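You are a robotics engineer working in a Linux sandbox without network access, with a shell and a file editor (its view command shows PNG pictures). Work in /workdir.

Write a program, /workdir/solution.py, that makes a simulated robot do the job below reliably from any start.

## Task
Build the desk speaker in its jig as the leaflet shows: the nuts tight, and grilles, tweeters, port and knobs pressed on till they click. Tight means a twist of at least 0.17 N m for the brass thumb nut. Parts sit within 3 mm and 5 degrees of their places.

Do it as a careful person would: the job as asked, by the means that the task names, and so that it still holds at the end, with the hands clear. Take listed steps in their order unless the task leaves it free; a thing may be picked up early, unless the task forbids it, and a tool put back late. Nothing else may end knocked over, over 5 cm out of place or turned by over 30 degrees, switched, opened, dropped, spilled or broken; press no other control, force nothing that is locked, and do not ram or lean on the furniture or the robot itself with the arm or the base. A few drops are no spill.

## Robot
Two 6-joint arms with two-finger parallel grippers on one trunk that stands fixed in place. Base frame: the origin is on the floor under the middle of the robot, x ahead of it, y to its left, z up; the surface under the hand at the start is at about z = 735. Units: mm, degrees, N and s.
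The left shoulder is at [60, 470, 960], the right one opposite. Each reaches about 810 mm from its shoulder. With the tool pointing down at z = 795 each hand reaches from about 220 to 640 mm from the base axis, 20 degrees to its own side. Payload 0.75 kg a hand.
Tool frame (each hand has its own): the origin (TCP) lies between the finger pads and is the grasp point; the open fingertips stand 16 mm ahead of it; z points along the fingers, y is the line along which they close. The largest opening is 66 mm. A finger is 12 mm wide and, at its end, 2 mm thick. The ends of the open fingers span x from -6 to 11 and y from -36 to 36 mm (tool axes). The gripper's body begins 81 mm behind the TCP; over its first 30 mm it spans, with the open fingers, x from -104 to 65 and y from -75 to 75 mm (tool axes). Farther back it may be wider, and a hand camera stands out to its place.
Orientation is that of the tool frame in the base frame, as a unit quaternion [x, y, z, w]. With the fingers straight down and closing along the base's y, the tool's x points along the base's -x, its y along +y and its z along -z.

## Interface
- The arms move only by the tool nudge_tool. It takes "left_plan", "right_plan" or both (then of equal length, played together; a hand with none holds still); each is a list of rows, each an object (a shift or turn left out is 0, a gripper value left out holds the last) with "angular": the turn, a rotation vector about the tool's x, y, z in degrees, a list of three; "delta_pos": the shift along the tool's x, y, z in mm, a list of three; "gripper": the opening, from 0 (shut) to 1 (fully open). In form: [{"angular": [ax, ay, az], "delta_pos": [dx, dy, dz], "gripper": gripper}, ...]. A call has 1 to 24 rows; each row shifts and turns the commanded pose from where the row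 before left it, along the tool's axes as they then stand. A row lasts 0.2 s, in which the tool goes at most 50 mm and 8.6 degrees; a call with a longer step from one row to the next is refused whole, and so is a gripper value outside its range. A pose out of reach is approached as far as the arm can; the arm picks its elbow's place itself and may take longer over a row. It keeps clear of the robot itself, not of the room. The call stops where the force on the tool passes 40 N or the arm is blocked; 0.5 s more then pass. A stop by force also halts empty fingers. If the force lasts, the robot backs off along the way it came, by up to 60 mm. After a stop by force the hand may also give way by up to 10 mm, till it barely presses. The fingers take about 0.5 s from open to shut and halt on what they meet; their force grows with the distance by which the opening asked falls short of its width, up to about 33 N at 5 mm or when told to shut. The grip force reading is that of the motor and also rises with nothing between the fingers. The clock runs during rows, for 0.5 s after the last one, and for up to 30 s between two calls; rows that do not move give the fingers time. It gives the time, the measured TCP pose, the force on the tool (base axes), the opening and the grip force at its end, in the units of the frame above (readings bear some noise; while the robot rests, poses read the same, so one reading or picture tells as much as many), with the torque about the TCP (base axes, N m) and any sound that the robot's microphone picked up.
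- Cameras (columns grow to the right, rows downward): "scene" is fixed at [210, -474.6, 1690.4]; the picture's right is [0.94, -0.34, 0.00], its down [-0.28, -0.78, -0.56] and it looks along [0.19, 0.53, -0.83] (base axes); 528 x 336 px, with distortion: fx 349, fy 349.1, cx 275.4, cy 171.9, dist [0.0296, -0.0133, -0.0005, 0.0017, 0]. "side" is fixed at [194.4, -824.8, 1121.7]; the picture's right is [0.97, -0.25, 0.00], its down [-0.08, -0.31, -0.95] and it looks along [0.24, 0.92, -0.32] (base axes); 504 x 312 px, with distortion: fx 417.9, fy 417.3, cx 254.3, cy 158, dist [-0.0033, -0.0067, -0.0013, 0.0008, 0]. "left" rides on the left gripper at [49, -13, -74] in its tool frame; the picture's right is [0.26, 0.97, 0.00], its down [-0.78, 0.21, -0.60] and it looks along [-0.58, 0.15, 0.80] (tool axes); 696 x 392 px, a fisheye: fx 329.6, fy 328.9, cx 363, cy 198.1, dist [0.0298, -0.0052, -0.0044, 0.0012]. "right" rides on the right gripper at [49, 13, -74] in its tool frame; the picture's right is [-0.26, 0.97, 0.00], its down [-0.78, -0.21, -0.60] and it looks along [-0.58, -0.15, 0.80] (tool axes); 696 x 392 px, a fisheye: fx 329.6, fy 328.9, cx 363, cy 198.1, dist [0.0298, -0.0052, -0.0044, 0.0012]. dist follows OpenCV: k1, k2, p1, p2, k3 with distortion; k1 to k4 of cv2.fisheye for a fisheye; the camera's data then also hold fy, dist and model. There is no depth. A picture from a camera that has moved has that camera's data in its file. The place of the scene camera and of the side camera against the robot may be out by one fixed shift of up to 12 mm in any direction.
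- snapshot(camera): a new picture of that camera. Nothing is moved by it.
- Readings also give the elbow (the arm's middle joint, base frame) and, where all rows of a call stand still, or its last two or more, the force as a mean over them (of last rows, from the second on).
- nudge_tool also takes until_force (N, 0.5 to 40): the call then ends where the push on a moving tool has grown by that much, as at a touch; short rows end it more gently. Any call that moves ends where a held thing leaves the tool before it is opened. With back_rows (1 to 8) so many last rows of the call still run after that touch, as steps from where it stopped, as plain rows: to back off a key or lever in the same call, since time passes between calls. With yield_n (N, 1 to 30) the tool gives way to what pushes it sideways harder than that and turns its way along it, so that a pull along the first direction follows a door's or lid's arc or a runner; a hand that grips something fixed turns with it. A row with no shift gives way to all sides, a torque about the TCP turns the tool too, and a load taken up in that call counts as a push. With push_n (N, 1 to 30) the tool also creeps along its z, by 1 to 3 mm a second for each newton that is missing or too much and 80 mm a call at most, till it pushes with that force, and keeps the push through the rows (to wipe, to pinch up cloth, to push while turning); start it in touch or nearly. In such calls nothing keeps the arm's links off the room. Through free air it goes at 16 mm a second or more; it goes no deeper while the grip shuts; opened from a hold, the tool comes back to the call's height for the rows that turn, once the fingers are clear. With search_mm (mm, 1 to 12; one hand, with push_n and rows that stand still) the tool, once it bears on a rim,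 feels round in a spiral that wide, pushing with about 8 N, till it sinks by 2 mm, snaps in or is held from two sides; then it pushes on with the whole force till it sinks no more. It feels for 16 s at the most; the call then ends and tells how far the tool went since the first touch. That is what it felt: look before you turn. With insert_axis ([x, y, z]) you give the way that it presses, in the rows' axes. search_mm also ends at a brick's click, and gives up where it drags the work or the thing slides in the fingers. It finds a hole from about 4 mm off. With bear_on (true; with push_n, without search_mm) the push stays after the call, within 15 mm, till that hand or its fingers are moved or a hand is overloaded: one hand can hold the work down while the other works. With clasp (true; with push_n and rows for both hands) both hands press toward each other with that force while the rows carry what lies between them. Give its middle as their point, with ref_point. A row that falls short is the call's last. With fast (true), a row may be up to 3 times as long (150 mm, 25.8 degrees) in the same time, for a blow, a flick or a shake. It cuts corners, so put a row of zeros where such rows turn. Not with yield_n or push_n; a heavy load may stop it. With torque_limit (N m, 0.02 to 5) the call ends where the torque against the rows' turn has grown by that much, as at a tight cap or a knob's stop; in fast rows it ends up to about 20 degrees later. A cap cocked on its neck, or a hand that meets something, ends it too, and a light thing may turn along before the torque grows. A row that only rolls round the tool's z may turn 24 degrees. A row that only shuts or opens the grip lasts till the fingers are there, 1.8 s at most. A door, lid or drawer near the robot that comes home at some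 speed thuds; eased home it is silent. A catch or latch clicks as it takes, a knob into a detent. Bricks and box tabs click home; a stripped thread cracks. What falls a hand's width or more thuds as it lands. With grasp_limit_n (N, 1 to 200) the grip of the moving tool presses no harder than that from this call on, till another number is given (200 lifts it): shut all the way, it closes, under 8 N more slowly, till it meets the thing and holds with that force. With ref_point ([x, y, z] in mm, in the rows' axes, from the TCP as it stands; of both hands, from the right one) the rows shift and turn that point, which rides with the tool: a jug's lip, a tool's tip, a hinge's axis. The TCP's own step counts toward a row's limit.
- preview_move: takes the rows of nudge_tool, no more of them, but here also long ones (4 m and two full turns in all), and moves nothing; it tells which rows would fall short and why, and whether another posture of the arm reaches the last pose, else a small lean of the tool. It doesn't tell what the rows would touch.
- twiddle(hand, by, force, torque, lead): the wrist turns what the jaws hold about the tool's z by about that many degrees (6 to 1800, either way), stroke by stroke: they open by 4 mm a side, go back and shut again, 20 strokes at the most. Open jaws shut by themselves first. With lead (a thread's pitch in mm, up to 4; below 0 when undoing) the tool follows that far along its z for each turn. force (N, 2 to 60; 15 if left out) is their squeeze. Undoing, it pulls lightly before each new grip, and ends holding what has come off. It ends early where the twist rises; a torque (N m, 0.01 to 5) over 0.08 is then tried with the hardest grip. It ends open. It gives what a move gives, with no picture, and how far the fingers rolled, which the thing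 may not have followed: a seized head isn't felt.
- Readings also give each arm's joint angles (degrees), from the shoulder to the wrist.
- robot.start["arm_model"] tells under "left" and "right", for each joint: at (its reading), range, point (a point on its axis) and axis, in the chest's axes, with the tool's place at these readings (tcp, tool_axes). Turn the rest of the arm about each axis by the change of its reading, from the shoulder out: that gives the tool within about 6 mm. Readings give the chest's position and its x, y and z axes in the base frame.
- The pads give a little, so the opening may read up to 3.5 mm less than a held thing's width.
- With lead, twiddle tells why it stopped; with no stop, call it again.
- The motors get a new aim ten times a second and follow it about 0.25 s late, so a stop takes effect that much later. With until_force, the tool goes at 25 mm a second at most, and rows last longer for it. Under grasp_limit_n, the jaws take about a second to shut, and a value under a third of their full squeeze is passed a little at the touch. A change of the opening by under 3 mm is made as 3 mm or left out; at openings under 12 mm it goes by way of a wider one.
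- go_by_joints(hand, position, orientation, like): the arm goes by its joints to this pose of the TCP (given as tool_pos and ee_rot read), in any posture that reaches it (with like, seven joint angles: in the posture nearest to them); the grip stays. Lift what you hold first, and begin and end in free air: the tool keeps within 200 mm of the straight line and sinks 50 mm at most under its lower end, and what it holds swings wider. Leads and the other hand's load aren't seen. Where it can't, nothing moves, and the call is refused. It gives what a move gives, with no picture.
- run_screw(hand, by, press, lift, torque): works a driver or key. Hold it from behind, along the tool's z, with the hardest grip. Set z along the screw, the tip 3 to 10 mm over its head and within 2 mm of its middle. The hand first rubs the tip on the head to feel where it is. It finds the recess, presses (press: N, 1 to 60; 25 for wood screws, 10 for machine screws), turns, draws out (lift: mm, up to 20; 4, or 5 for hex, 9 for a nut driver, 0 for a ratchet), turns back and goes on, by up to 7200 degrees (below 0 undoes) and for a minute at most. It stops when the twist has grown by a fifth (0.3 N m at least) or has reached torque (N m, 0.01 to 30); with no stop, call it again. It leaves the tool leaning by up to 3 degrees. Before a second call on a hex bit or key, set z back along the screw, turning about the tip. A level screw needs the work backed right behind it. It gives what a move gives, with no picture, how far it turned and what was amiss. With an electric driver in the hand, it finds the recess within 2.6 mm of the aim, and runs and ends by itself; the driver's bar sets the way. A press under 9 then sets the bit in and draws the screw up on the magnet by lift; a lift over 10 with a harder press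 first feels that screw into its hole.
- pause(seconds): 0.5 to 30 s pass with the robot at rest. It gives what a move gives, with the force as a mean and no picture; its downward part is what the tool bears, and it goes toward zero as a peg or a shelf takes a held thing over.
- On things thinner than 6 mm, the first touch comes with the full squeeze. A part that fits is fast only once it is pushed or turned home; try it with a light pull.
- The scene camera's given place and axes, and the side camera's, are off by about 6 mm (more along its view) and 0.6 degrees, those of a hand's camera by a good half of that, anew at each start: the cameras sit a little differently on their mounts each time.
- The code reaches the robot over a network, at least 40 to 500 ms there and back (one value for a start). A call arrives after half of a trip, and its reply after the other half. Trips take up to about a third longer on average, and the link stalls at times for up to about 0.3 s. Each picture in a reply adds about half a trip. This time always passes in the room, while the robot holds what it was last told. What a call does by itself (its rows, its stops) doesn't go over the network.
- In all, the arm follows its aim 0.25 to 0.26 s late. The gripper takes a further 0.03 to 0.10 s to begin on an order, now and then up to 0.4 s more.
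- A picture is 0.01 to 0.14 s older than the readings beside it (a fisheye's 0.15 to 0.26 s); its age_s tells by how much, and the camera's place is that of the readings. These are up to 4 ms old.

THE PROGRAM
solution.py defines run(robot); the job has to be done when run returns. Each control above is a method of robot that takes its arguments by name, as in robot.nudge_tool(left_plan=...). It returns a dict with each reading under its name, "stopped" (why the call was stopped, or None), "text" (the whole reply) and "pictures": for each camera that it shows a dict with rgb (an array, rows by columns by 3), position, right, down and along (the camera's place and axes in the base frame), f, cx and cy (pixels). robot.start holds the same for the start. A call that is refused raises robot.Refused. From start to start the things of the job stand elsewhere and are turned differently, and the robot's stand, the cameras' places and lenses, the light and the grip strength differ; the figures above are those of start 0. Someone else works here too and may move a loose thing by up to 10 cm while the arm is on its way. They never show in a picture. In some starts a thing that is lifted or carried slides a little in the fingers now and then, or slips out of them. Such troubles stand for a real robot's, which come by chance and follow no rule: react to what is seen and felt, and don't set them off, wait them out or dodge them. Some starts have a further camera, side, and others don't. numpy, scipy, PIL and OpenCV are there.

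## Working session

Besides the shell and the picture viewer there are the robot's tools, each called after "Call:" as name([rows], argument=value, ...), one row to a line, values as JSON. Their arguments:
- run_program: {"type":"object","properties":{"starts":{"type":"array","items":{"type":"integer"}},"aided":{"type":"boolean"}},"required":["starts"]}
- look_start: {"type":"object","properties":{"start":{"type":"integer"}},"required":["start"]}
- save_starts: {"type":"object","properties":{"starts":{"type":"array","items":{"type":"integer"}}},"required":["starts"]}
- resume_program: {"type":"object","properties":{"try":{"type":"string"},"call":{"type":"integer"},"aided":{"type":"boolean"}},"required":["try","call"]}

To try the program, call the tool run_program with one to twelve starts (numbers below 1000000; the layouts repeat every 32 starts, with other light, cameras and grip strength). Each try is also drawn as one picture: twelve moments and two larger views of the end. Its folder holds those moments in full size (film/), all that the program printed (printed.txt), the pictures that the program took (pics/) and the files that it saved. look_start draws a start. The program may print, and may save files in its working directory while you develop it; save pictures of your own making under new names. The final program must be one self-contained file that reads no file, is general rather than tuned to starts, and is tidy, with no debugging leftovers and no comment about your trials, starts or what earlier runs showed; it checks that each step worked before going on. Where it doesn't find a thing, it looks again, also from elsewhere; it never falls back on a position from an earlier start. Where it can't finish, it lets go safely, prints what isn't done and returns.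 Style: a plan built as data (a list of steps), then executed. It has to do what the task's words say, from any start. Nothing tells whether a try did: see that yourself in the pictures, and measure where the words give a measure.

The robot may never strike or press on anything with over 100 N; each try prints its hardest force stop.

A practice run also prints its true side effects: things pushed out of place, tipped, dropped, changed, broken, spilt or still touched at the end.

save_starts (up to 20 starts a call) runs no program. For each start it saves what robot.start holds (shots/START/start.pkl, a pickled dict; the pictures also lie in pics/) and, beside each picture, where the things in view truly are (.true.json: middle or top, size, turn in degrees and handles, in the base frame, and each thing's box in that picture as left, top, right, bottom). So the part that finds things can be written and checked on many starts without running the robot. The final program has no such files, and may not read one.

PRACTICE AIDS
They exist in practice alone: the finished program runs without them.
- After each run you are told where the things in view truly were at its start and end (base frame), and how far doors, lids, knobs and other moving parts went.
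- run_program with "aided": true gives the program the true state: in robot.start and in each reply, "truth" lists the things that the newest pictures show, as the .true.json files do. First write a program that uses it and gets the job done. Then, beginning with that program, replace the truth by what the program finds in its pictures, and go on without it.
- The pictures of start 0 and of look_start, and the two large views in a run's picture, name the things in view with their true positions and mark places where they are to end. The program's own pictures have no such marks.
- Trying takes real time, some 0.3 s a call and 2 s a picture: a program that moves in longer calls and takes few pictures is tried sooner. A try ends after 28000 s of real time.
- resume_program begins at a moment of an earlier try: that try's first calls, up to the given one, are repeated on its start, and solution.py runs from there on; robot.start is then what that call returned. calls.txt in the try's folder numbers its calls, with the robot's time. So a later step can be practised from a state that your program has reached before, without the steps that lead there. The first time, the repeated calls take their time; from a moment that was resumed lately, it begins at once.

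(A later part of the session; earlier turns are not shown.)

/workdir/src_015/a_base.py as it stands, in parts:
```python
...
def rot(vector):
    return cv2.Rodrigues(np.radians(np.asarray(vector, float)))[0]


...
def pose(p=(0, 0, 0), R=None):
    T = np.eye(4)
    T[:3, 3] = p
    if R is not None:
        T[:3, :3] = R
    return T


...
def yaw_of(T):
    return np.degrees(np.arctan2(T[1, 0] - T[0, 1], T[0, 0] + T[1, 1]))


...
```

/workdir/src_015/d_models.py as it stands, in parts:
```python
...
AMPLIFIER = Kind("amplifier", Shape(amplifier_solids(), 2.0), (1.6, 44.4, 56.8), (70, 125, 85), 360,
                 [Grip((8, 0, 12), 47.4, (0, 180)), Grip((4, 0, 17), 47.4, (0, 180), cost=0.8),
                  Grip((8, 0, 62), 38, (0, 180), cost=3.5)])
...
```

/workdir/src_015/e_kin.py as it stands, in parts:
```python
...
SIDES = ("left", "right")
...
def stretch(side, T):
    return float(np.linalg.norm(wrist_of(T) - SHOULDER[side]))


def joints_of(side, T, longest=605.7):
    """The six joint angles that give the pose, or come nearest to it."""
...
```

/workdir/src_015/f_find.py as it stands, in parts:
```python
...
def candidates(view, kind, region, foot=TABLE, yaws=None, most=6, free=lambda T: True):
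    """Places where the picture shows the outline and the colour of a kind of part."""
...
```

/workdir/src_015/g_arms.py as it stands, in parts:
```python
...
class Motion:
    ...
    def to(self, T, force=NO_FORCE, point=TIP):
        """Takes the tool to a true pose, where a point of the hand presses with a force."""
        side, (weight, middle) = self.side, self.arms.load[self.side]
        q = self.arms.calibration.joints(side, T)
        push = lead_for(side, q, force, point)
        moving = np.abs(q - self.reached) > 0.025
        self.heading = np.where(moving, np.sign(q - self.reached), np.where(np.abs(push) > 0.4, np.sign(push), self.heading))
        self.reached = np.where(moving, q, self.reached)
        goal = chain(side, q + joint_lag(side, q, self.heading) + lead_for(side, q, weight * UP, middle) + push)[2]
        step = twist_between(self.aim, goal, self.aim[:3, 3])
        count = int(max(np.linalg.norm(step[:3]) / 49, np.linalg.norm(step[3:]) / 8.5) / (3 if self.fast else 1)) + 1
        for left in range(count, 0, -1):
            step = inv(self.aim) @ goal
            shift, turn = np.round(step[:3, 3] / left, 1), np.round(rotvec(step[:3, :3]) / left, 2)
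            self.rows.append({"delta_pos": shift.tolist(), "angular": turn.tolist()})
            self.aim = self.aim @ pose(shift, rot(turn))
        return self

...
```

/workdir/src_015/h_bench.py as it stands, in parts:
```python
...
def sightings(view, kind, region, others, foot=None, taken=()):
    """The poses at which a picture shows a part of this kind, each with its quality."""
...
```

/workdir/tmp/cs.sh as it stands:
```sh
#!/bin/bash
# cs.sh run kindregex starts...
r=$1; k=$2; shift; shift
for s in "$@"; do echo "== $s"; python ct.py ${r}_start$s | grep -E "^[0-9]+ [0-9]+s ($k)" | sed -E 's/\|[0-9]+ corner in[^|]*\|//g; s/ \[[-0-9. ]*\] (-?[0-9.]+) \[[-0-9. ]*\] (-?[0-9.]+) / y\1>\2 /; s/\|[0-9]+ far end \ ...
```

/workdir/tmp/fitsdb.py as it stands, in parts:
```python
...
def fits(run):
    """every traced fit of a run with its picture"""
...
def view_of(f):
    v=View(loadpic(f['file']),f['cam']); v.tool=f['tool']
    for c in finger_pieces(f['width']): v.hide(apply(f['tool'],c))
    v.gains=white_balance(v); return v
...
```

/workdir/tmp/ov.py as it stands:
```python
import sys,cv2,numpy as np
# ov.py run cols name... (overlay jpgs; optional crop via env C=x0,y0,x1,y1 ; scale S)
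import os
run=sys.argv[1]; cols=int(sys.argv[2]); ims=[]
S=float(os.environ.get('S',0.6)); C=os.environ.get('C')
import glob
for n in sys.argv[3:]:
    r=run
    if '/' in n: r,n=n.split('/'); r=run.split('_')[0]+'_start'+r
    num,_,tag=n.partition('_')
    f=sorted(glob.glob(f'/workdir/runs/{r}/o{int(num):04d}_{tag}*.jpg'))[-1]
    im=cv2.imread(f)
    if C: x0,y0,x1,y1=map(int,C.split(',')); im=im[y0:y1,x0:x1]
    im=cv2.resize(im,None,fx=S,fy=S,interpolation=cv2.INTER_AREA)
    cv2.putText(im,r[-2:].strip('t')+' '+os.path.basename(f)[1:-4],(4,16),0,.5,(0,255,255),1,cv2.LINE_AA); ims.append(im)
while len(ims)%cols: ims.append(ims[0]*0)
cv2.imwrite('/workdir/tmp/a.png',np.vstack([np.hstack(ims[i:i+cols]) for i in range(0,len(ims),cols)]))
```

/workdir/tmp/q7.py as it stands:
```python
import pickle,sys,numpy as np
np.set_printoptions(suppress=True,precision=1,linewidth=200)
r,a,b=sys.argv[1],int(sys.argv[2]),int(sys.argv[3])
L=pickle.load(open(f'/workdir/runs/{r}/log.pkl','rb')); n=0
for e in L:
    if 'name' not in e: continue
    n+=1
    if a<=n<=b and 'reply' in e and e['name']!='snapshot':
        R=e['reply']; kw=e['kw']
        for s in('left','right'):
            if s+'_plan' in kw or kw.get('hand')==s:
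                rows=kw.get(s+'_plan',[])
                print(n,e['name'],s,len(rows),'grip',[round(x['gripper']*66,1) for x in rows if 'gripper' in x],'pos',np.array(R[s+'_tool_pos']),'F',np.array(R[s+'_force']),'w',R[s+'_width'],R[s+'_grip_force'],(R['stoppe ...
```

```bash
cd /workdir/tmp; python q7.py 015_start24 200 216; grep -E "^(20[0-9]|21[0-6]) " ../runs/015_start24/trace.txt | cut -c1-200; W=1500 ./cs.sh 015 "pad" 19; ls ../runs/015_start24/ | grep -E "^o02[0-3]"
```

```text
201 nudge_tool left 9 grip [50.5] pos [518.2  47.2 798.2] F [-9.  10.7  1.1] w 51.8 0.2  []
202 nudge_tool left 6 grip [] pos [520.6  45.8 793.2] F [-0.7  1.1 13.3] w 50.3 0.0  []
203 nudge_tool left 4 grip [] pos [521.   44.9 813.4] F [ 1.  -2.  -5.1] w 51.8 0.1  []
204 nudge_tool left 4 grip [] pos [521.4  44.  855.2] F [ 3.5 -4.8 -3.9] w 51.8 0.1  []
205 nudge_tool left 3 grip [66.0] pos [481.9  47.8 855.2] F [  9.3 -11.4  -1.4] w 65.9 0.1  []
206 nudge_tool left 6 grip [] pos [482.5  48.4 839.7] F [ 0.2 -1.8 10.9] w 65.1 0.1  []
208 nudge_tool left 9 grip [50.5] pos [490.3  44.7 833.7] F [ 3.6 -4.7  5.9] w 52.2 0.0 stopped in row 5 (left hand): the force on the tool passed its limit at 52 N (the readings are from after the stop); the commanded pose is now the measured one []
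209 nudge_tool left 9 grip [] pos [522.7  42.6 830.6] F [-9.1 10.4  1.3] w 48.8 0.0  []
210 nudge_tool left 4 grip [] pos [524.7  38.8 870. ] F [ 6.7 -6.8 -3.3] w 48.8 0.1  []
211 go_by_joints left 0 grip [] pos [524.9  38.8 869.2] F [ 7.9 -8.6  0.7] w 48.8 0.0  []
212 nudge_tool left 4 grip [66.0] pos [482.6  49.4 854.5] F [  8.7 -12.   -1.4] w 65.9 0.0  []
213 nudge_tool left 6 grip [] pos [482.3  50.  837.6] F [0.2 0.6 3.2] w 65.9 0.2  []
215 nudge_tool left 9 grip [50.5] pos [491.3  43.9 832.6] F [ 3.3 -3.3  6.5] w 49.2 0.0 stopped in row 6 (left hand): the force on the tool passed its limit at 45 N (the readings are from after the stop); the commanded pose is now the measured one []
216 nudge_tool left 9 grip [] pos [521.4  41.5 821.9] F [-9.5 11.   1.2] w 46.2 0.1  []
200 391s host 0.71 350 [-1.53 -0.74 0.19 -0.08 0.00 0.01]
200 391s seated pad 1.00 41 0.97 [-4.20 -0.30 -0.30 -0.07 0.04 0.32]
202 396s down [-5.55 -0.03 -7.12]
207 402s host 0.71 346 [-0.17 -0.60 0.15 -0.14 0.05 0.35]
207 402s seated pad 1.00 39 0.97 [-4.10 -0.33 -0.29 0.00 0.02 0.42]
208 404s SAID nudge_tool stopped in row 5 (left hand): the force on the tool passed its limit at 52 N (the readings are from after the stop); the commanded pose is now the measured one stopped in row 
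209 407s down [-8.04 -3.25 -11.6]
214 412s host 0.73 362 [-0.44 -1.12 0.36 -0.11 0.03 0.47]
214 412s seated pad 1.00 37 0.97 [-4.13 -0.47 -0.30 -0.06 0.04 0.27]
215 415s SAID nudge_tool stopped in row 6 (left hand): the force on the tool passed its limit at 45 N (the readings are from after the stop); the commanded pose is now the measured one stopped in row 
216 417s down [-7.03 -3.85 -12.0]
== 19
170 400s pad 14.2 set_down left 0 0 y3.4>-90.0 sight(q0.96 -0.9 0.7 1.8 1.1) shut40.0 held(0.95 -0.4 0.2 -3.9 0.2 -1.6 0.5) f4/3 f-1/-1 f-4/-1
184 433s pad 8.8 bed_down right 24 0 y89.9>-0.6 sight(q0.57 -0.1 -8.1 2.0 0.4) shut39.6 held(0.67 -0.8 0.1 7.3 0.2 2.1 0) L L f49/49 f45/42 f28/22 f8/4 f-1/-1 f-2/-1 se(-0.2 -0.7 -0.9) se(1.0 0.4 -0.6) se(0.4 1.4 2.2) se(-0.5 -1.3 -0.8) seat(q0.84 -2.1 -1.6 -0.1 -0.1 0 -0.2) |214 SAID nudge_tool stopped in row 8 (right hand): the force on the tool passed its limit at 41 N (the readings are from after the stop); the commanded po| seat(q0.94 -2.1 -1.7 -0.1 -0.1 0 -0.2) |222 SAID nudge_tool stopped in row 8 (right hand): the force on the tool passed its limit at 41 N (the readings are from after the stop); the commanded po| |223 SAID nudge_tool stopped in row 6 (right hand): the force on the tool passed its limit at 40 N (the readings are from after the stop); the commanded po| seat(q0.94 -2.0 -1.6 -0.1 -0.1 0 -0.3) |230 SAID nudge_tool stopped in row 8 (right hand): the force on the tool passed its limit at 40 N (the readings are from after the stop); the commanded po| seat(q0.94 -1.9 -1.7 -0.1 -0.1 0 -0.2) |237 SAID nudge_tool stopped in row 4 (right hand): the force on the tool passed its limit at 53 N (the readings are from after the stop); the commanded po| seat(q0.94 -1.9 -1.7 -0.1 -0.1 0 -0.1) |246 TROUBLE pad it sits askew|
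246 552s pad 56.1 set_down right 32 0 y0.0>30.0 sight(q0.36 -1.5 0 -0.5 0.1) |250 LOST pad it is not where it was| |253 look for pad [529.0 -7.5 743.0] True [529.3 -6.5 744.4]|
253 565s pad 55.8 set_down right 24 0 y-0.0>90.0 sight(q0.84 -2.5 1.6 -0.7 0.6) |257 SAID nudge_tool stopped in row 9 (right hand): the force on the tool passed its limit at 40 N (the readings are from after the stop); the commanded po| |259 LOST pad the fingers did not get hold of it| |263 look for pad [525.9 -4.8 744.4] True [528.9 -6.5 744.6]|
263 585s pad 63.2 set_down right 28 0 y0.0>30.0 sight(q0.66 -2.9 1.7 -0.9 0.3) |267 SAID nudge_tool stopped in row 8 (right hand): the force on the tool passed its limit at 46 N (the readings are from after the stop); the commanded po| |269 LOST pad the fingers did not get hold of it| |273 look for pad [524.8 -4.7 744.6] True [529.4 -6.3 744.7]|
273 605s pad 66.0 bed_down right -30 0 y-179.7>179.1 sight(q0.95 0.9 3.3 -0.3 0.2) |279 LOST pad the fingers did not get hold of it| |283 look for pad [530.3 -3.1 744.7] True [529.4 -6.4 744.4]|
283 632s pad 70.8 bed_down right 32 0 y0.1>-0.9 sight(q0.54 -3.1 0 -1.0 0.5) |287 SAID nudge_tool stopped in row 8 (right hand): the force on the tool passed its limit at 47 N (the readings are from after the stop); the commanded po| |289 LOST pad the fingers did not get hold of it| |293 look for pad [524.9 -6.3 744.4] True [529.5 -6.2 744.5]|
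293 653s pad 74.0 bed_down right -30 0 y-179.7>179.1 sight(q0.92 0.8 3.2 -0.2 0.4) |299 LOST pad the fingers did not get hold of it| |303 look for pad [530.3 -3.0 744.5] True [529.3 -6.3 744.7]|
303 680s pad 76.8 set_down right 24 0 y0.0>90.0 sight(q0.90 -2.4 1.8 -0.7 0.5) |307 SAID nudge_tool stopped in row 9 (right hand): the force on the tool passed its limit at 40 N (the readings are from after the stop); the commanded po| |309 LOST pad the fingers did not get hold of it| |313 look for pad [526.0 -4.4 744.7] True [529.4 -6.3 744.6]| |313 FAILED pad the pad could not be fitted|
313 700s pad 1.7 bed_down left 0 0 y25.5>0.1 sight(q0.85 0.6 -0.7 1.9 0.1) shut39.6 held(0.88 -0.4 0.1 -4.6 0.2 -1.6 0.3) L f54/51 f46/42 f38/34 f20/15 f8/5 f1/-2 f-2/-4 se(-1.6 0.5 -2.3) se(-0.7 -0.1 -1.2) se(-0.9 -0.8 -1.8) se(-0.0 0.1 -1.8) seat(q0.89 -0.2 0.2 0.2 0 -0.3 0)
o0200_host.jpg
o0200_seated.jpg
o0207_host.jpg
o0207_seated.jpg
o0214_host.jpg
o0214_seated.jpg
o0221_host.jpg
o0221_seated.jpg
o0228_host.jpg
o0228_seated.jpg
o0235_sight.jpg
```

```bash
cd /workdir/tmp; W=700 ./cs.sh 015 "pad" 16 21 18 27 12 4 7 10 25
```

```text
== 16
311 609s pad 6.9 set_down left 0 0 y6.0>-90.0 sight(q0.92 -1.9 1.1 1.0 -0.2) shut40.8 f4/3 f-1/-1 f-4/-1
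325 641s pad 1.8 bed_down right 0 0 y90.1>-0.4 sight(q0.61 -0.5 3.3 0.1 0.3) shut40.3 held(0.93 6.0 -0.1 -0.1 0.1 -1.0 -0.1) L L f49/49 f44/43 f39/39 f25/23 f9/8 f4/4 f-0/-2 f-2/-2 se(0.5 0.3 1.4) se(-1.9 -1.5 -1.8) se(0.4 1.1 -0.3) se(0.7 0.2 -0.6) seat(q0.83 1.0 -0.1 0.8 0 -0.2 0)
354 696s pad 4.5 bed_down left 8 0 y-15.4>-0.1 sight(q0.86 -2.3 1.4 1.5 1.0) shut40.1 L L L f54/54 f50/52 f47/47 f43/48 f39/44 f26/27 f13/13 f8/5 f1/-2 f-2/-2 se(-0.9 1.1 -1.8) se(0.6 0.7 -1.1) se(1.1 -2.9 3.7) se(-0.3 -0.1 0.4) seat(q0.58 -1.6 1.2 0.3 -0.1 -0.3 0.4) shut40.8 se(0.3 0.7 -0.5) se(0.1 -0.1 0.4) seat(q0.57 -0.1 0.8 0.5 -0.1 -0.3 0.3)
== 21
148 308s pad 6.8 set_down left 0 0 y-16.2>-90.0 sight(q0.77 -1.4 8.0 -0.3 -1.2) shut41.4 f4/4 f-1/0 f-4/-2
162 339s pad 1.8 bed_down right 0 0 y90.0>-0.4 sight(q0.69 1.5 -9.6 -1.5 0.7) shut41.9 held(0.75 -5.7 -0.1 0.7 -0.2 -1.4 -0.5) L L f51/50 f46/43 f38/38 f24/24 f10/9 f5/4 f-0/-0 f-2/-2 se(0.8 0.0 0.6) se(-0.9 -0.9 -0.6) se(0.6 0.1 0.3) se(0.2 0.1 0.3) seat(q0.82 0.4 0.4 0.7 0 -0.1 -0.4)
191 391s pad 4.4 bed_down left 8 0 y-3.0>-0.1 sight(q0.82 1.2 -1.4 -0.6 -0.8) shut41.7 held(0.60 -2.5 0 0.6 0.1 -1.9 0.3) L L f50/53 f45/45 f41/37 f23/23 f9/8 f3/1 f-2/-6 se(1.9 -0.7 2.0) se(-1.2 1.2 0.1) se(0.0 0.4 -0.1) seat(q0.54 -2.0 0.5 0.4 0.1 -0.1 1.4) shut41.9 se(-0.5 0.6 -1.5) se(-0.3 0.4 -0.6) seat(q0.50 1.0 0.2 0.1 0.1 -0.1 1.1)
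== 18
191 379s pad 7.8 set_down left 0 0 y5.6>-90.0 sight(q0.86 -2.1 7.0 1.7 -0.8) shut40.9 f4/4 f-1/-0 f-4/-2
205 408s pad 2.7 bed_down right 8 0 y90.1>-0.5 sight(q0.67 0 -5.2 1.2 0.6) shut42.2 L L f49/46 f41/41 f27/27 f13/12 f7/7 f3/3 f-2/-4 f-2/-2 se(-0.3 -0.2 -1.2) seat(q0.67 -0.9 -0.4 1.0 -0.1 -0.1 -0.2)
233 458s pad 2.0 bed_down left 0 0 y-27.1>-0.2 sight(q0.92 -0.9 1.5 1.9 0.3) shut39.6 held(0.87 2.1 0.1 0.1 0.2 -1.1 0) L f52/51 f46/47 f43/41 f27/28 f13/10 f6/2 f-2/-3 se(-0.1 0.9 0.6) se(-0.2 0.6 0.6) se(-0.7 -0.4 -0.4) se(0.3 0.2 -0.1) seat(q0.65 0 0 0.5 0 -0.2 0)
== 27
171 392s pad 6.9 set_down left 0 0 y1.8>-90.0 sight(q0.96 -3.1 7.4 0.5 -0.1) shut42.2 f4/3 f-2/-1 f-4/-3
185 425s pad 1.8 bed_down right 0 0 y90.0>0.3 sight(q0.81 -1.1 -4.7 -0.4 0.7) shut42.2 L f48/48 f44/41 f27/27 f13/14 f8/8 f4/3 f-1/-1 f-2/-2 se(0.9 1.1 1.1) se(-0.7 -1.2 -0.0) se(-0.0 0.3 0.4) seat(q0.74 -0.6 -0.1 0 0 -0.3 -0.4)
211 480s pad 2.3 bed_down left 0 0 y3.6>0.3 sight(q0.97 0.1 0.3 0.4 0) shut39.8 L f50/50 f45/43 f38/36 f22/20 f8/6 f1/1 f-2/-3 se(1.0 0.2 0.9) se(-0.1 0.0 0.1) seat(q0.57 -1.3 1.4 0.1 0 -0.3 0.2) shut41.4 se(0.1 -0.4 0.7) seat(q0.55 1.6 0.6 0.5 -0.1 -0.2 -0.8) shut42.2 se(0.2 0.4 0.4) seat(q0.59 0.7 0.2 0.1 -0.1 -0.2 0.1)
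== 12
133 273s pad 7.8 set_down left 0 0 y6.6>-90.0 sight(q0.98 -0.1 0.3 1.8 0.2) shut41.9 f4/3 f-1/-2 f-4/-2
147 303s pad 2.1 bed_down right 0 0 y90.0>-0.4 sight(q0.83 -1.1 -3.6 -0.2 0.6) shut39.7 L L f50/50 f45/44 f39/37 f23/22 f8/6 f1/-3 f-2/-3 se(-0.2 -0.4 -0.7) seat(q0.75 -1.7 -2.0 -0.2 0.1 -0.2 -0.7) shut41.9 se(-3.1 -1.4 -2.8) se(1.1 0.2 -0.2) se(1.9 0.5 1.8) se(0.9 -0.4 0.4) seat(q0.76 1.6 0.5 0.4 0 -0.2 -0.4)
183 366s pad 2.6 bed_down left 0 0 y-12.6>-0.4 sight(q0.98 0.2 5.5 2.3 0.1) |189 LOST pad the fingers did not get hold of it| |192 look for pad [588.8 469.2 735.0] True [556.8 509.6 736.7]|
192 384s pad 4.3 bed_down left 0 0 y-13.5>-0.4 sight(q0.98 0.1 0.6 0.4 -0.3) shut39.1 held(0.74 -0.5 0 -2.1 0.1 -0.4 0.6) L f54/53 f48/47 f43/43 f38/35 f21/22 f8/6 f2/1 f-2/-3 se(0.3 -0.4 0.5) seat(q0.58 0.7 -0.3 0.1 0 -0.3 0.4)
== 4
235 439s pad 7.0 set_down left 0 0 y-4.0>-90.0 sight(q0.90 -1.9 1.1 0.5 0.2) shut40.3 f4/4 f-0/-0 f-4/-0
249 471s pad 2.0 bed_down right 0 0 y89.9>-0.0 sight(q0.67 -1.8 -9.0 1.4 0.3) shut42.0 held(0.73 -5.4 0 -0.3 -0.1 -1.1 -0.1) L L f49/47 f43/40 f26/24 f10/3 f-1/-3 f-2/-3 se(-2.0 -0.5 -3.2) se(-1.4 0.1 -2.7) se(-1.6 -0.0 -3.6) se(-0.8 0.6 -2.6) seat(q0.81 -1.0 0.6 0.9 0 -0.1 0.4)
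276 520s pad 2.4 bed_down left 0 0 y6.2>-0.0 sight(q0.87 -2.1 0.5 0.7 1.0) shut41.3 held(0.67 -1.9 -0.3 1.9 0.1 -3.2 0.8) L held(0.60 0.9 0.2 -2.3 0 1.6 -0.2) L f52/53 f48/46 f42/40 f26/26 f13/10 f5/6 f1/2 f-2/-3 se(-0.0 0.6 -0.5) se(0.6 -1.3 1.0) se(-0.3 0.5 -0.0) se(0.2 0.0 1.1) seat(q0.66 0.3 0.7 0.6 -0.1 -0.2 0.4)
== 7
250 518s pad 10.1 set_down left 0 0 y7.1>-90.0 sight(q0.86 -0.4 1.9 2.0 0.4) shut40.6 f4/5 f0/2 f-2/-2 f-4/-2
265 556s pad 4.8 bed_down right 16 0 y89.8>-0.6 sight(q0.80 -1.5 -8.9 1.1 0.2) shut41.0 held(0.65 -2.9 0.4 1.0 0.2 -0.5 0) L held(0.73 -1.3 -1.1 3.0 -0.2 -1.7 -0.5) L f49/48 f43/38 f24/20 f8/6 f2/2 f-2/-3 se(1.1 2.3 3.3) se(-0.4 -1.2 0.4) se(-1.3 -1.9 -0.3) se(0.7 1.3 -0.3) seat(q0.88 -0.7 0.7 -0.2 -0.2 0.6 -0.7)
294 613s pad 1.7 bed_down left 0 0 y-11.3>-0.0 sight(q0.92 -0.4 9.3 1.9 2.4) shut41.2 held(0.87 -0.4 0 -3.0 0.2 -1.5 0.4) L L f50/50 f45/44 f40/38 f24/24 f10/9 f4/6 f1/2 f-2/-1 se(-0.9 -1.1 3.0) se(0.4 -0.3 0.3) seat(q0.54 0.6 -1.0 0.3 -0.1 -0.2 0)
== 10
152 308s pad 9.6 set_down left 0 0 y5.0>-90.0 sight(q0.77 -0.8 3.9 1.0 1.0) shut39.1 f4/4 f-1/-0 f-4/-1
166 341s pad 4.4 bed_down right 16 0 y89.8>-0.7 sight(q0.67 -3.6 -4.7 2.8 0.5) shut40.3 held(0.77 -2.1 0.2 -1.3 0 -0.6 0) L L f49/50 f45/45 f40/40 f26/23 f9/6 f2/0 f-2/-1 se(0.6 0.9 0.6) se(-0.5 -0.1 -0.1) seat(q0.76 -1.1 1.3 1.1 -0.1 -0.1 -0.5) shut40.6 se(0.0 -0.7 -0.1) se(-0.3 -0.7 -0.1) se(0.0 0.1 -1.4) seat(q0.70 0.5 -0.5 0.8 -0.1 -0.2 -0.3)
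206 412s pad 1.8 bed_down left 0 0 y-24.0>-0.2 sight(q0.78 -1.6 2.1 1.1 0.8) shut39.7 L f53/52 f48/47 f43/42 f38/37 f23/23 f9/9 f5/4 f-0/-1 f-2/-1 se(-0.5 0.4 -0.6) se(0.1 -0.1 0.0) seat(q0.54 0.1 0.5 0.8 0 -0.3 0.4)
== 25
489 839s pad 9.3 set_down left 0 0 y7.1>-90.0 sight(q0.87 0.9 -1.6 2.5 0.4) shut41.8 f4/4 f-0/-0 f-4/-1
504 869s pad 4.1 bed_down right 16 0 y89.8>-0.7 sight(q0.72 1.9 -1.3 1.1 0.4) shut41.8 L f49/48 f43/42 f28/26 f13/8 f3/-0 f-2/-6 se(0.6 1.5 2.7) se(-0.4 -0.0 1.8) seat(q0.77 -0.7 -0.4 1.1 -0.1 -0.2 -0.4)
529 915s pad 2.3 bed_down left 0 0 y-13.5>-0.1 sight(q0.77 -0.8 13.4 2.1 4.2) shut39.5 held(0.66 0.6 -0.1 0.2 0.2 2.9 0.5) L L f49/47 f42/42 f38/37 f23/23 f9/6 f2/0 f-2/-2 se(-1.5 0.6 0.3) se(0.4 -0.8 -0.5) se(-0.4 -0.2 -0.8) seat(q0.63 -1.3 0.9 0.5 -0.1 -0.2 0.8) shut42.9 se(0.8 -1.5 2.0) se(-1.0 0.0 -0.3) se(-1.0 0.2 -0.8) se(-0.2 -0.1 -0.4) seat(q0.66 0.8 1.9 0.4 -0.1 -0.3 -0.5) shut40.7 se(-1.6 -2.4 -0.2) se(0.9 0.6 0.6) se(0.9 0.7 0.2) se(-0.8 1.0 -0.5) seat(q0.66 -1.9 1.5 0.4 0 -0.3 0) shut41.0 se(0.6 0.4 -1.4) se(-0.2 -0.9 0.1) se(0.6 0.2 0.5) se(-1.8 1.9 -1.9) seat(q0.62 -2.1 2.0 0.4 0 -0.3 0.8) shut42.2 se(0.8 0.8 -0.7) se(-0.7 -0.0 0.7) se(0.8 -1.3 1.7) se(-0.5 -0.2 -0.1) seat(q0.6
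```

```bash
cd /workdir/tmp; cat q7.py; cat q5.py; cat dev.py | head -40; ls ../runs | sed 's/_start.*//' | uniq -c
```

```text
import pickle,sys,numpy as np
np.set_printoptions(suppress=True,precision=1,linewidth=200)
r,a,b=sys.argv[1],int(sys.argv[2]),int(sys.argv[3])
L=pickle.load(open(f'/workdir/runs/{r}/log.pkl','rb')); n=0
for e in L:
    if 'name' not in e: continue
    n+=1
    if a<=n<=b and 'reply' in e and e['name']!='snapshot':
        R=e['reply']; kw=e['kw']
        for s in('left','right'):
            if s+'_plan' in kw or kw.get('hand')==s:
                rows=kw.get(s+'_plan',[])
                print(n,e['name'],s,len(rows),'grip',[round(x['gripper']*66,1) for x in rows if 'gripper' in x],'pos',np.array(R[s+'_tool_pos']),'F',np.array(R[s+'_force']),'w',R[s+'_width'],R[s+'_grip_force'],(R['stopped'] or '')[:200], [l for l in R['text'].split('\n') if 'heard' in l])
exec(open('/workdir/tmp/dev.py').read())
import os
for d in sorted(glob.glob('/workdir/runs/*')):
    if not os.path.exists(d+'/log.pkl'): continue
    L=pickle.load(open(d+'/log.pkl','rb')); calls=[c for c in L if isinstance(c,dict) and 'reply' in c and c['name']!='snapshot']
    n=sum(1 for c in calls if 'grasp_limit_n' in c['kw'])
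    for i,c in enumerate(calls):
        t=c['reply']['text']
        if 'left the tool' in t or 'thud' in t:
            s='left' if 'left_plan' in c['kw'] else 'right'; r=c['reply']; p=calls[i-1]['reply']
            g=max([j for j in range(i) if 'grasp_limit_n' in calls[j]['kw']] or [0]); k=sum(1 for c in calls[:i] if 'grasp_limit_n' in c['kw'])
            print(d[14:],'grasp',k,'of',n,'calls since',i-g,'t since %.1f'%(r['time']-calls[g]['reply']['time']),'w',p[s+'_width'],r[s+'_width'],'from',calls[g]['reply'][s+'_tool_pos'],'at',r[s+'_tool_pos'],'thud' in t,'left the tool' in t, t[t.find('stopped in'):][:18])
import sys,glob,pickle,json,time
for f in sorted(glob.glob('/workdir/src/[a-z]_*.py')): exec(compile(open(f).read(),f,'exec'))
np.set_printoptions(suppress=True,precision=2,linewidth=200)
def loadpic(f):
    p=json.load(open(f.replace('.png','.json')))
    p={k:(np.array(v) if isinstance(v,list) else v) for k,v in p.items()}
    p['rgb']=cv2.imread(f)[...,::-1].copy(); return p
def campose(p): return pose(p['position'],Rotation.from_matrix(np.array([p['right'],p['down'],p['along']]).T).as_matrix())
def overlay(view,things,s=2,box=None,others=(),gamma=.8,rgb=None):
    im=view.image if rgb is None else rgb
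    im=(255*(np.clip(im,0,255)/255.)**gamma*np.where(view.free,1,.8)[...,None]).astype(np.uint8)[...,::-1]
    x0,y0,x1,y1=box or (0,0,*view.size)
    z=cv2.warpAffine(im,np.array([[s,0,-x0*s],[0,s,-y0*s]],float),(int((x1-x0)*s),int((y1-y0)*s)),flags=cv2.INTER_CUBIC)
    for i,(sh,T) in enumerate(things):
        rows,st=sh.seen(view,T,[t for j,t in enumerate(things) if j!=i]+list(others),most=5000)
        if not len(rows): continue
        px,n=view.normals(apply(T,rows[:,:3]),rows[:,3:6]@T[:3,:3].T); off,m=view.edge_offsets(px,n,st,2)
        for p,o,k in zip(px,off,m): cv2.circle(z,tuple(np.rint((p-[x0,y0])*s*16).astype(int)),14,(0,255,0) if abs(o)<1 and k>.02 else (255,0,255),-1,cv2.LINE_AA,4)
    return z
def tile(ims,cols,out='/workdir/tmp/a.png'):
    ims=list(ims)
    while len(ims)%cols: ims.append(np.zeros_like(ims[0]))
    cv2.imwrite(out,np.vstack([np.hstack(ims[i:i+cols]) for i in range(0,len(ims),cols)]))
def trace(*a): print(*[np.round(x,2) if isinstance(x,(float,np.ndarray)) else x for x in a])
NAMES={'amplifier':'control amplifier','battery':'battery pack','divider':'ply divider','pad':'damping pad','baffle':'front baffle','nut':'brass thumb nut','driver':'full range driver','grille':'driver grille','tweeter':'small tweeter'}
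def trace_fit(*a): pass
      1 003
      1 004
      3 005
      3 006
      6 007
      6 008
      4 009
      4 010
      4 011
      2 012
     12 013
     12 014
     12 015
```

```bash
cd /workdir/tmp; python q5.py; cat > fs1.py <<'E'
exec(open('/workdir/tmp/dev.py').read())
import os
rows=[]
for d in sorted(glob.glob('/workdir/runs/01[345]*')):
    L=pickle.load(open(d+'/log.pkl','rb')); prev=L[0]['start']; n=0
    for c in L[1:]:
        if 'name' not in c: continue
        n+=1
        if 'reply' not in c or c['name']=='snapshot': continue
        r=c['reply']
        if c['name']=='nudge_tool':
            for s in SIDES:
                if s+'_plan' not in c['kw']: continue
                T=pose(prev[s+'_tool_pos'],Rotation.from_quat(prev[s+'_ee_rot']).as_matrix()); qs=[joints_of(s,T)]; st=[stretch(s,T)]
                for row in c['kw'][s+'_plan']:
                    T=T@pose(row.get('delta_pos',(0,0,0)),rot(row.get('angular',(0,0,0)))); qs.append(joints_of(s,T)); st.append(stretch(s,T))
                qs=np.array(qs); st=np.array(st); dq=np.diff(qs,axis=0)
                bend=qs[1:,2]-11.2; lever=303*np.sin(np.radians(np.maximum(bend,5))/2)
                m=np.abs(dq[:,2])/lever*100; i=m.argmax()
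                stop=r['stopped'] or ''
                rows.append((m[i],dq[i,2],dq[i,1],st[i+1],d[14:],n,i+1,len(dq),stop[:15]+stop[stop.find('limit at'):][:14] if 'force' in stop and s in stop else '',r[s+'_tool_pos'][2],c['kw'].get('fast',False)))
        prev=r
rows.sort(key=lambda x:-x[0])
print('stops')
for x in rows:
    if x[8]: print('%.1f de%.1f ds%.1f st%.0f'%x[:4],*x[4:])
m=np.array([x[0] for x in rows]); de=np.array([x[1] for x in rows]); S=np.array([bool(x[8]) for x in rows])
for lo,hi in zip([0,1,2,3,4,5,6,8,10],[1,2,3,4,5,6,8,10,100]):
    k=(m>=lo)&(m<hi); print(lo,hi,'extending',(k&(de<0)).sum(),(k&(de<0)&S).sum(),'flexing',(k&(de>0)).sum(),(k&(de>0)&S).sum())
E
python fs1.py
```

```text
008_start16 grasp 7 of 7 calls since 1 t since 2.2 w 31.2 0.0 from [358.7, 260.0, 775.3] at [358.9, 260.7, 803.0] False True stopped in row 4 (
008_start2 grasp 1 of 8 calls since 2 t since 4.0 w 4.8 0.0 from [381.8, 29.6, 820.6] at [381.8, 31.7, 902.5] False True stopped in row 5 (
008_start5 grasp 2 of 10 calls since 3 t since 6.4 w 36.8 0.0 from [346.1, 118.2, 759.4] at [460.2, 52.1, 839.8] False True stopped in row 12 
013_start3 grasp 4 of 5 calls since 53 t since 117.1 w 4.9 66.1 from [551.0, 305.4, 804.3] at [226.6, 424.9, 904.5] True False d
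013_start5 grasp 10 of 10 calls since 2 t since 3.5 w 31.4 0.0 from [402.1, 360.4, 769.7] at [405.2, 359.9, 850.7] False True stopped in row 5 (
014_start17 grasp 3 of 5 calls since 17 t since 44.5 w 35.7 22.4 from [535.4, 212.9, 756.1] at [580.1, 153.6, 843.2] False True stopped in row 12 
014_start21 grasp 2 of 3 calls since 13 t since 27.6 w 35.1 22.3 from [373.4, -114.5, 752.5] at [530.0, 57.9, 842.5] False True stopped in row 6 (
015_start19 grasp 5 of 9 calls since 3 t since 7.9 w 5.0 0.0 from [642.7, 362.6, 789.6] at [516.4, 145.2, 896.8] False True stopped in row 14 
015_start26 grasp 11 of 11 calls since 6 t since 15.8 w 29.4 0.0 from [408.1, 355.0, 768.1] at [478.2, 23.8, 844.1] False True stopped in row 1 (
015_start4 grasp 1 of 9 calls since 2 t since 3.2 w 36.2 0.0 from [297.5, 204.7, 761.0] at [298.3, 203.0, 835.9] False True stopped in row 4 (
stops
6.2 de-4.6 ds3.2 st587 015_start24 229 5 9 stopped in row limit at 46 N  834.3 False
5.8 de-4.5 ds3.1 st586 015_start24 208 5 9 stopped in row limit at 52 N  833.7 False
5.7 de-4.6 ds3.1 st584 015_start24 222 5 9 stopped in row limit at 42 N  828.8 False
5.6 de-4.4 ds3.0 st585 015_start24 215 5 9 stopped in row limit at 45 N  832.6 False
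4.6 de-3.3 ds2.4 st589 015_start19 307 5 10 stopped in row limit at 40 N  813.2 False
4.4 de-3.0 ds2.3 st590 015_start19 257 5 10 stopped in row limit at 40 N  813.1 False
4.3 de-3.4 ds2.4 st585 015_start19 267 5 10 stopped in row limit at 46 N  816.4 False
4.2 de-3.4 ds2.2 st584 015_start19 287 6 11 stopped in row limit at 47 N  813.9 False
3.9 de-2.8 ds2.2 st589 015_start19 230 5 9 stopped in row limit at 40 N  810.8 False
3.9 de-2.8 ds2.2 st588 015_start19 237 5 9 stopped in row limit at 53 N  836.4 False
3.8 de-2.7 ds2.1 st589 015_start19 222 5 9 stopped in row limit at 41 N  810.2 False
3.4 de-3.1 ds2.4 st576 015_start24 236 5 10 stopped in row limit at 45 N  828.3 False
3.3 de-3.7 ds2.4 st563 014_start19 229 5 10 stopped in row limit at 47 N  836.7 False
3.0 de-2.3 ds1.8 st587 015_start19 214 5 9 stopped in row limit at 41 N  809.8 False
2.3 de-2.0 ds1.5 st580 015_start24 237 5 9 stopped in row limit at 40 N  829.1 False
1.6 de-2.2 ds2.0 st543 015_start26 210 5 10 stopped in row limit at 48 N  810.4 False
1.6 de-2.2 ds2.0 st543 015_start26 167 5 10 stopped in row limit at 41 N  814.5 False
1.1 de-0.7 ds-0.2 st593 015_start19 223 1 8 stopped in row limit at 40 N  810.0 False
0.9 de-1.1 ds0.0 st547 015_start26 168 1 7 stopped in row limit at 40 N  816.9 False
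0.8 de-1.1 ds-0.0 st548 015_start26 211 1 7 stopped in row limit at 40 N  817.2 False
0.7 de-0.9 ds1.6 st560 015_start26 231 4 9 stopped in row limit at 40 N  808.6 False
0.5 de0.9 ds0.2 st490 014_start19 71 1 15 stopped in row limit at 51 N  812.9 False
0.4 de0.8 ds0.4 st490 014_start19 53 1 15 stopped in row limit at 54 N  814.3 False
0.4 de0.7 ds0.4 st491 014_start19 62 1 15 stopped in row limit at 48 N  812.2 False
0.4 de0.7 ds0.4 st490 014_start19 80 1 15 stopped in row limit at 56 N  814.3 False
0 1 extending 2542 3 flexing 3013 4
1 2 extending 707 3 flexing 752 0
2 3 extending 229 1 flexing 400 0
3 4 extending 175 6 flexing 198 0
4 5 extending 180 4 flexing 289 0
5 6 extending 259 3 flexing 155 0
6 8 extending 266 1 flexing 150 0
8 10 extending 123 0 flexing 83 0
10 100 extending 133 0 flexing 130 0
```

```bash
cd /workdir/tmp; for r in 009 010 011 012 013 014 015; do echo -n "$r: "; cat ../runs/${r}_start*/trace.txt 2>/dev/null | grep -E " LEG " | awk '{print $4}' | sort | uniq -c | tr '\n' ' ' | tr -s ' '; echo; done; for r in 007 008; do echo -n "$r: "; cat ../runs/${r}_start*/printed.txt | grep -E "LEG " | head -3; done; python ct.py 015_start4 0 60 | cut -c1-900; python ct.py 015_start26 255 400 | cut -c1-1500
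```

```text
009: 
010: 
011: 
012: 
013:  10 amplifier 14 baffle 12 battery 37 divider 5 driver 5 grille 5 knob 13 nut 15 pad 4 port 5 tweeter 
014:  15 amplifier 2 baffle 13 battery 27 divider 12 nut 45 pad 
015:  15 amplifier 13 baffle 18 battery 31 divider 58 pad 
007: 008:  |18 lacking []|
18 29s battery 4.5 lay_in left 16 0 [280.7 182.7 735.0] 86.4 [449.5 29.8 743.1] -87.9 sight(q0.07 12.9 5.8 1.6 -4.4) |21 LOST battery it is not where it was| |25 look for battery [280.7 182.7 735.0] True [301.8 231.5 734.4]|
25 75s battery 6.7 lay_in left 8 0 [301.8 231.5 734.4] 82.7 [449.5 29.8 743.1] -89.0 sight(q0.59 -2.7 0.4 0.8 -0.1) shut36.2 |33 SAID nudge_tool stopped in row 4 (left hand): the held thing left the tool; the commanded pose is now the measured one stopped in row 4 (left hand): t| |33 LOST battery it slipped out of the fingers| |38 look for battery [300.4 230.6 809.8] True [299.6 230.0 735.5]|
38 101s battery 6.4 lay_in left 16 0 [299.6 230.0 735.5] 87.4 [449.5 29.8 743.1] -87.9 sight(q0.49 -2.4 0.9 -0.3 -0.1) shut36.2 L held(0.65 0.6 0.1 0.5 -0.6 2.4 -0.2) L L f8/9 f4/0 f2/7 f2/2 |59 corner in [1.1 1.8 1.4 -0.1 0.1 0.0]| dip(0.8 0.8 3.2)
 f25/16 f8/12 s-1 f-2/3 |261 settle [3.9 -1.4 1.0 -0.5 -0.2 0.1]| |262 settle [1.2 0.6 -3.6 -0.2 0.0 0.0]| |263 settle [0.7 1.0 -4.5 -0.1 0.0 0.1]| |264 settle [-0.4 0.6 -3.2 -0.0 0.3 0.1]| seat(q0.48 0.6 1.0 0.2 -0.1 -0.2 0.8)
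269 620s baffle 4.4 lay_in left 24 0 [463.4 358.7 755.0] -90.5 [529.8 30.4 804.0] -90.4 sight(q0.90 -1.6 -0.7 0.6 0.1) shut32.1 held(0.95 -0.7 0.5 0.9 -1.2 -3.5 0.8) L held(0.96 0.5 0.1 0.2 0.2 -2.7 2.2) L held(0.97 0.5 0.2 0.2 0 -2.1 1.7) L held(0.96 0.1 0.2 0.1 -0.3 -2.0 1.1) L f19/23 s20 f16/18 f13/18 s18 s17 s18 s17 s18 s17 s18 s17 s18 s18 held(0.92 0.4 0.7 0.9 -4.2 -2.7 2.0) L L L L f25/22 f18/20 s18 f14/18 s18 s18 s18 s21 s19 s18 s19 s18 s18 s18 held(0.92 -2.2 -0.1 0 -2.1 -0.3 -4.4) f13/4 f-0/-1 f-4/-1 |339 TROUBLE baffle the cabinet does not show|
339 763s baffle 8.4 lay_in left 36 0 [462.0 357.6 755.4] -90.4 [529.8 30.4 804.0] -90.4 sight(q0.85 -0.8 -2.5 0.5 0.8) shut34.8 held(0.54 1.9 2.8 1.8 -1.2 5.8 0.7) L held(0.67 3.6 -0.9 8.1 1.2 1.7 5.9) L |354 SAID nudge_tool stopped in row 1 (left hand): the held thing left the tool; the commanded pose is now the measured one stopped in row 1 (left hand): t| |354 LOST baffle it slipped out of the fingers| |358 look for baffle [530.6 14.3 822.7] False None| |361 look for baffle [530.6 14.3 822.7] False None| |364 look for baffle [579.8 30.4 734.3] False None| |367 look for baffle [379.8 30.4 734.3] False None| |371 look for baffle [579.8 -189.6 734.3] False None| |375 look for baffle [579.8 250.4 734.3] False None| |379 look for baffle [379.8 -189.6 734.3] False None| |383 look for baffle [379.8 250.4 734.3] False None| |387 look for baffle [579.8 -409.6 734.3] False None| |390 look for baffle [379.8 -409.6 734.3] False None| |394 look for baffle [579.8 470.4 734.3] False None| |397 look for baffle [379.8 470.4 734.3] False None| |397 FAILED baffle no baffle is to be seen|
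```

```bash
cd /workdir/tmp; grep -E "kind|places|lacking|look for" ../runs/015_start18/trace.txt | cut -c1-260 | head -50; ls ../runs/015_start18 ../runs/015_start18/pics | head -60
```

```text
18 30s kind baffle
18 30s places [([0.94, 0.91, 0.85], [413.0, 306.0])]
18 30s kind grille
18 30s places [([0.95, 0.9, 0.85], [449.0, -256.0]), ([0.92, 0.91, 0.89], [553.0, -229.0])]
18 30s kind tweeter
18 30s places [([0.85, 0.83, 0.71], [287.0, -3.0]), ([0.66, 0.6], [544.0, -520.0])]
18 30s kind nut
18 30s places [([0.92, 0.9, 0.74], [375.0, -245.0]), ([0.92, 0.87, 0.83], [378.0, -178.0]), ([0.89, 0.59], [396.0, -346.0]), ([0.62], [276.0, -62.0])]
18 30s kind knob
18 30s places [([0.83, 0.63, 0.23], [327.0, -421.0]), ([0.78, 0.73, 0.54], [352.0, -374.0])]
18 30s kind battery
18 30s places [([0.78, 0.68, 0.66], [301.0, 110.0])]
18 30s kind port
18 30s places [([0.75, 0.7], [419.0, -480.0])]
18 30s kind driver
18 30s places [([0.93, 0.89, 0.74], [301.0, -270.0]), ([0.67, 0.46, 0.28], [524.0, -371.0])]
18 30s kind amplifier
18 30s places [([0.74, 0.66, 0.66], [361.0, -73.0])]
18 30s kind divider rack
18 30s places [([0.91, 0.89, 0.77], [573.0, 232.0]), ([0.44, 0.35, 0.28], [528.0, 232.0]), ([0.47], [573.0, 178.0])]
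18 30s kind pad
18 30s places [([0.76, 0.68, 0.64], [553.0, 449.0]), ([0.71, 0.63], [540.0, 352.0]), ([0.46], [435.0, 490.0])]
18 30s lacking []
64 146s places []
64 146s look for amplifier [360.7 -73.1 735.0] False None
67 151s places []
67 151s look for amplifier [360.7 -73.1 735.0] False None
70 156s places []
70 156s look for amplifier [332.0 -23.4 734.3] False None
73 161s places []
73 161s look for amplifier [332.0 -243.4 734.3] False None
76 166s places []
76 166s look for amplifier [532.0 -23.4 734.3] False None
79 172s places []
79 172s look for amplifier [532.0 -243.4 734.3] False None
83 179s places []
83 179s look for amplifier [332.0 196.6 734.3] False None
86 185s places []
86 185s look for amplifier [532.0 196.6 734.3] False None
90 192s places []
90 192s look for amplifier [332.0 -463.4 734.3] False None
93 197s places []
93 197s look for amplifier [532.0 -463.4 734.3] False None
97 204s places []
97 204s look for amplifier [332.0 416.6 734.3] False None
100 208s places []
100 208s look for amplifier [532.0 416.6 734.3] False None
../runs/015_start18:
calls.txt
film
film.png
log.pkl
o0021_sight.jpg
o0028_held.jpg
o0035_sight.jpg
o0043_held.jpg
o0043_host.jpg
o0045_held.jpg
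o0045_host.jpg
o0057_host.jpg
o0057_seated.jpg
o0060_sight.jpg
o0064_stray.jpg
o0067_stray.jpg
o0070_stray.jpg
o0073_stray.jpg
o0076_stray.jpg
o0079_stray.jpg
o0083_stray.jpg
o0086_stray.jpg
o0090_stray.jpg
o0093_stray.jpg
o0097_stray.jpg
o0100_stray.jpg
o0103_sight.jpg
o0112_held.jpg
o0112_host.jpg
o0119_swing.jpg
o0128_host.jpg
o0128_seated.jpg
o0131_sight.jpg
o0140_held.jpg
o0140_host.jpg
o0142_held.jpg
o0142_host.jpg
o0150_swing.jpg
o0161_host.jpg
o0161_seated.jpg
o0164_sight.jpg
o0173_held.jpg
o0173_host.jpg
o0181_swing.jpg
o0191_host.jpg
o0191_seated.jpg
o0193_sight.jpg
o0201_held.jpg
o0209_sight.jpg
o0217_held.jpg
o0217_host.jpg
o0219_held.jpg
o0219_host.jpg
o0233_host.jpg
o0233_seated.jpg
o0237_sight.jpg
o0245_held.jpg
o0245_host.jpg
o0259_host.jpg
```

```bash
cd /workdir/tmp; grep -E "^(5[7-9]|6[0-4]) " ../runs/015_start18/trace.txt | cut -c1-250; S=0.55 python ov.py 015_start18 2 60 64 67 70
```

```text
57 132s host 0.80 790 [0.72 -0.01 -0.29 -0.17 0.22 -0.15]
57 132s seated battery 0.78 161 0.56 [0.86 -0.55 -0.42 1.78 0.84 0.31]
57 132s LEG amplifier 4.63 lay_in right 24 0 [360.7 -73.1 735.0] -177.93 [513.0 -23.5 743.1] -0.23
60 138s sight amplifier 0.37 107 0.29 [2.91 1.70 -1.24 0.10 0.20 -0.47]
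60 138s LOST amplifier it is not where it was
64 146s places []
64 146s look for amplifier [360.7 -73.1 735.0] False None
```

View /workdir/tmp/a.png

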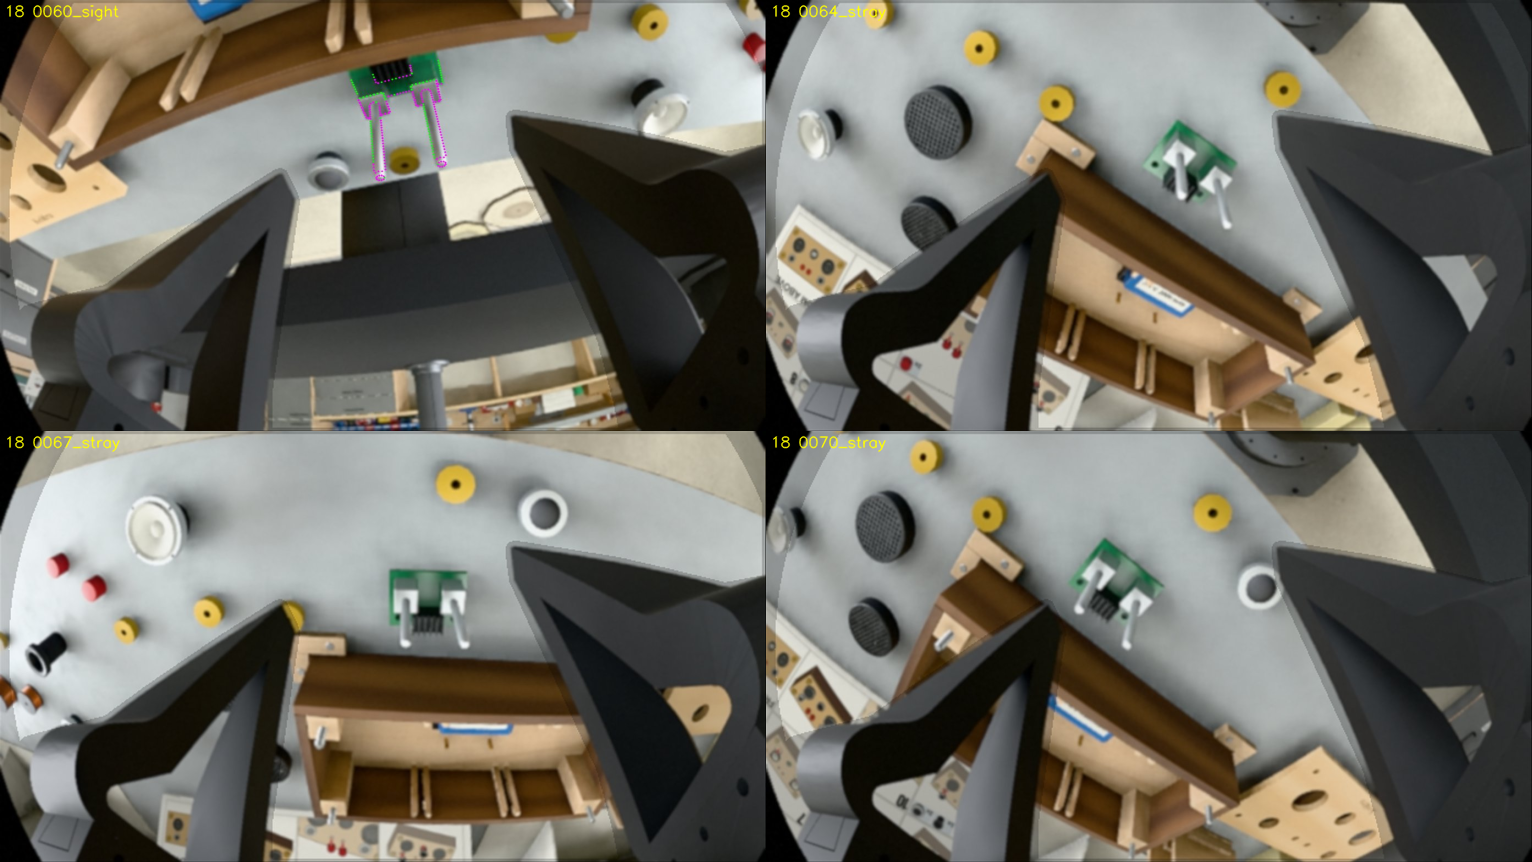

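```bash
cd /workdir/tmp; cat fitsdb.py; cat > t16.py <<'E'
exec(open('/workdir/tmp/dev.py').read()); exec(open('/workdir/tmp/fitsdb.py').read().split('\n',1)[1])
F=[f for f in fits('015') if 'start18' in str(f.get('run',f.get('d',''))) and f['fit']=='stray'][:3]
print(len(F))
for f in F:
    v=view_of(f); print(f['call'],v.gains,v.eye)
    region=np.array([360.7,-73.1])[:,None]+(-150,150)
    c=candidates(v,AMPLIFIER,region)
    print([(round(s,2),T[:2,3].round(),round(yaw_of(T))) for s,T in c])
    print([(round(s,2),T[:2,3].round(),round(yaw_of(T))) for s,T in sightings(v,AMPLIFIER,region,[])])
E
python t16.py
```

```text
from dev import *
import os,re
def fits(run):
    """every traced fit of a run with its picture"""
    L=pickle.load(open(f'/workdir/runs/{run}/log.pkl','rb')); files=sorted(f for f in glob.glob(f'/workdir/runs/{run}/pics/*.png') if not os.path.basename(f).startswith('000'))
    tr={}
    for l in open(f'/workdir/runs/{run}/trace.txt'):
        w=l.split()
        if w[2] in('sight','check','held'): tr[(int(w[0]),w[2])]=w[3]
    k=-1; out=[]; width={}
    for l in L:
        if l.get('name')=='snapshot' and 'reply' in l: k+=1
        if 'reply' in l: width.update({h:l['reply'][h+'_width'] for h in SIDES if h+'_width' in l['reply']})
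        if 'fit' in l: out.append(dict(l,run=run,file=files[k],width=width[l['side']],name=tr.get((l['call'],l['fit'] if l['fit']!='host' else 'held'))))
    return out
def view_of(f):
    v=View(loadpic(f['file']),f['cam']); v.tool=f['tool']
    for c in finger_pieces(f['width']): v.hide(apply(f['tool'],c))
    v.gains=white_balance(v); return v
def crop(f,T,z,half,size=330,things=None):
    v=view_of(f); c=v.project(apply(T,(0,0,z))); r=max(12,half*329/np.linalg.norm(apply(T,(0,0,z))-v.eye)); s=size/2/r
    if things: im=overlay(v,things,s,(c[0]-r,c[1]-r,c[0]+r+1,c[1]+r+1))[:size,:size]
    else:
        im=(255*(loadpic(f['file'])['rgb']/255.)**.75).astype(np.uint8)[...,::-1]
        im=cv2.warpAffine(im,np.array([[s,0,-(c[0]-r)*s],[0,s,-(c[1]-r)*s]]),(size,size),flags=cv2.INTER_CUBIC)
    im=np.ascontiguousarray(im); cv2.putText(im,'%s %d %s'%(f['run'][4:].replace('start',''),f['call'],f['fit']),(3,12),0,.42,(0,255,255),1); return im
R8=[f'008_start{s}' for s in (0,16,5,9,23,2)]Traceback (most recent call last):
  File "/workdir/tmp/t16.py", line 2, in <module>
    F=[f for f in fits('015') if 'start18' in str(f.get('run',f.get('d',''))) and f['fit']=='stray'][:3]
                  ~~~~^^^^^^^
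  File "<string>", line 4, in fits
FileNotFoundError: [Errno 2] No such file or directory: '/workdir/runs/015/log.pkl'
```

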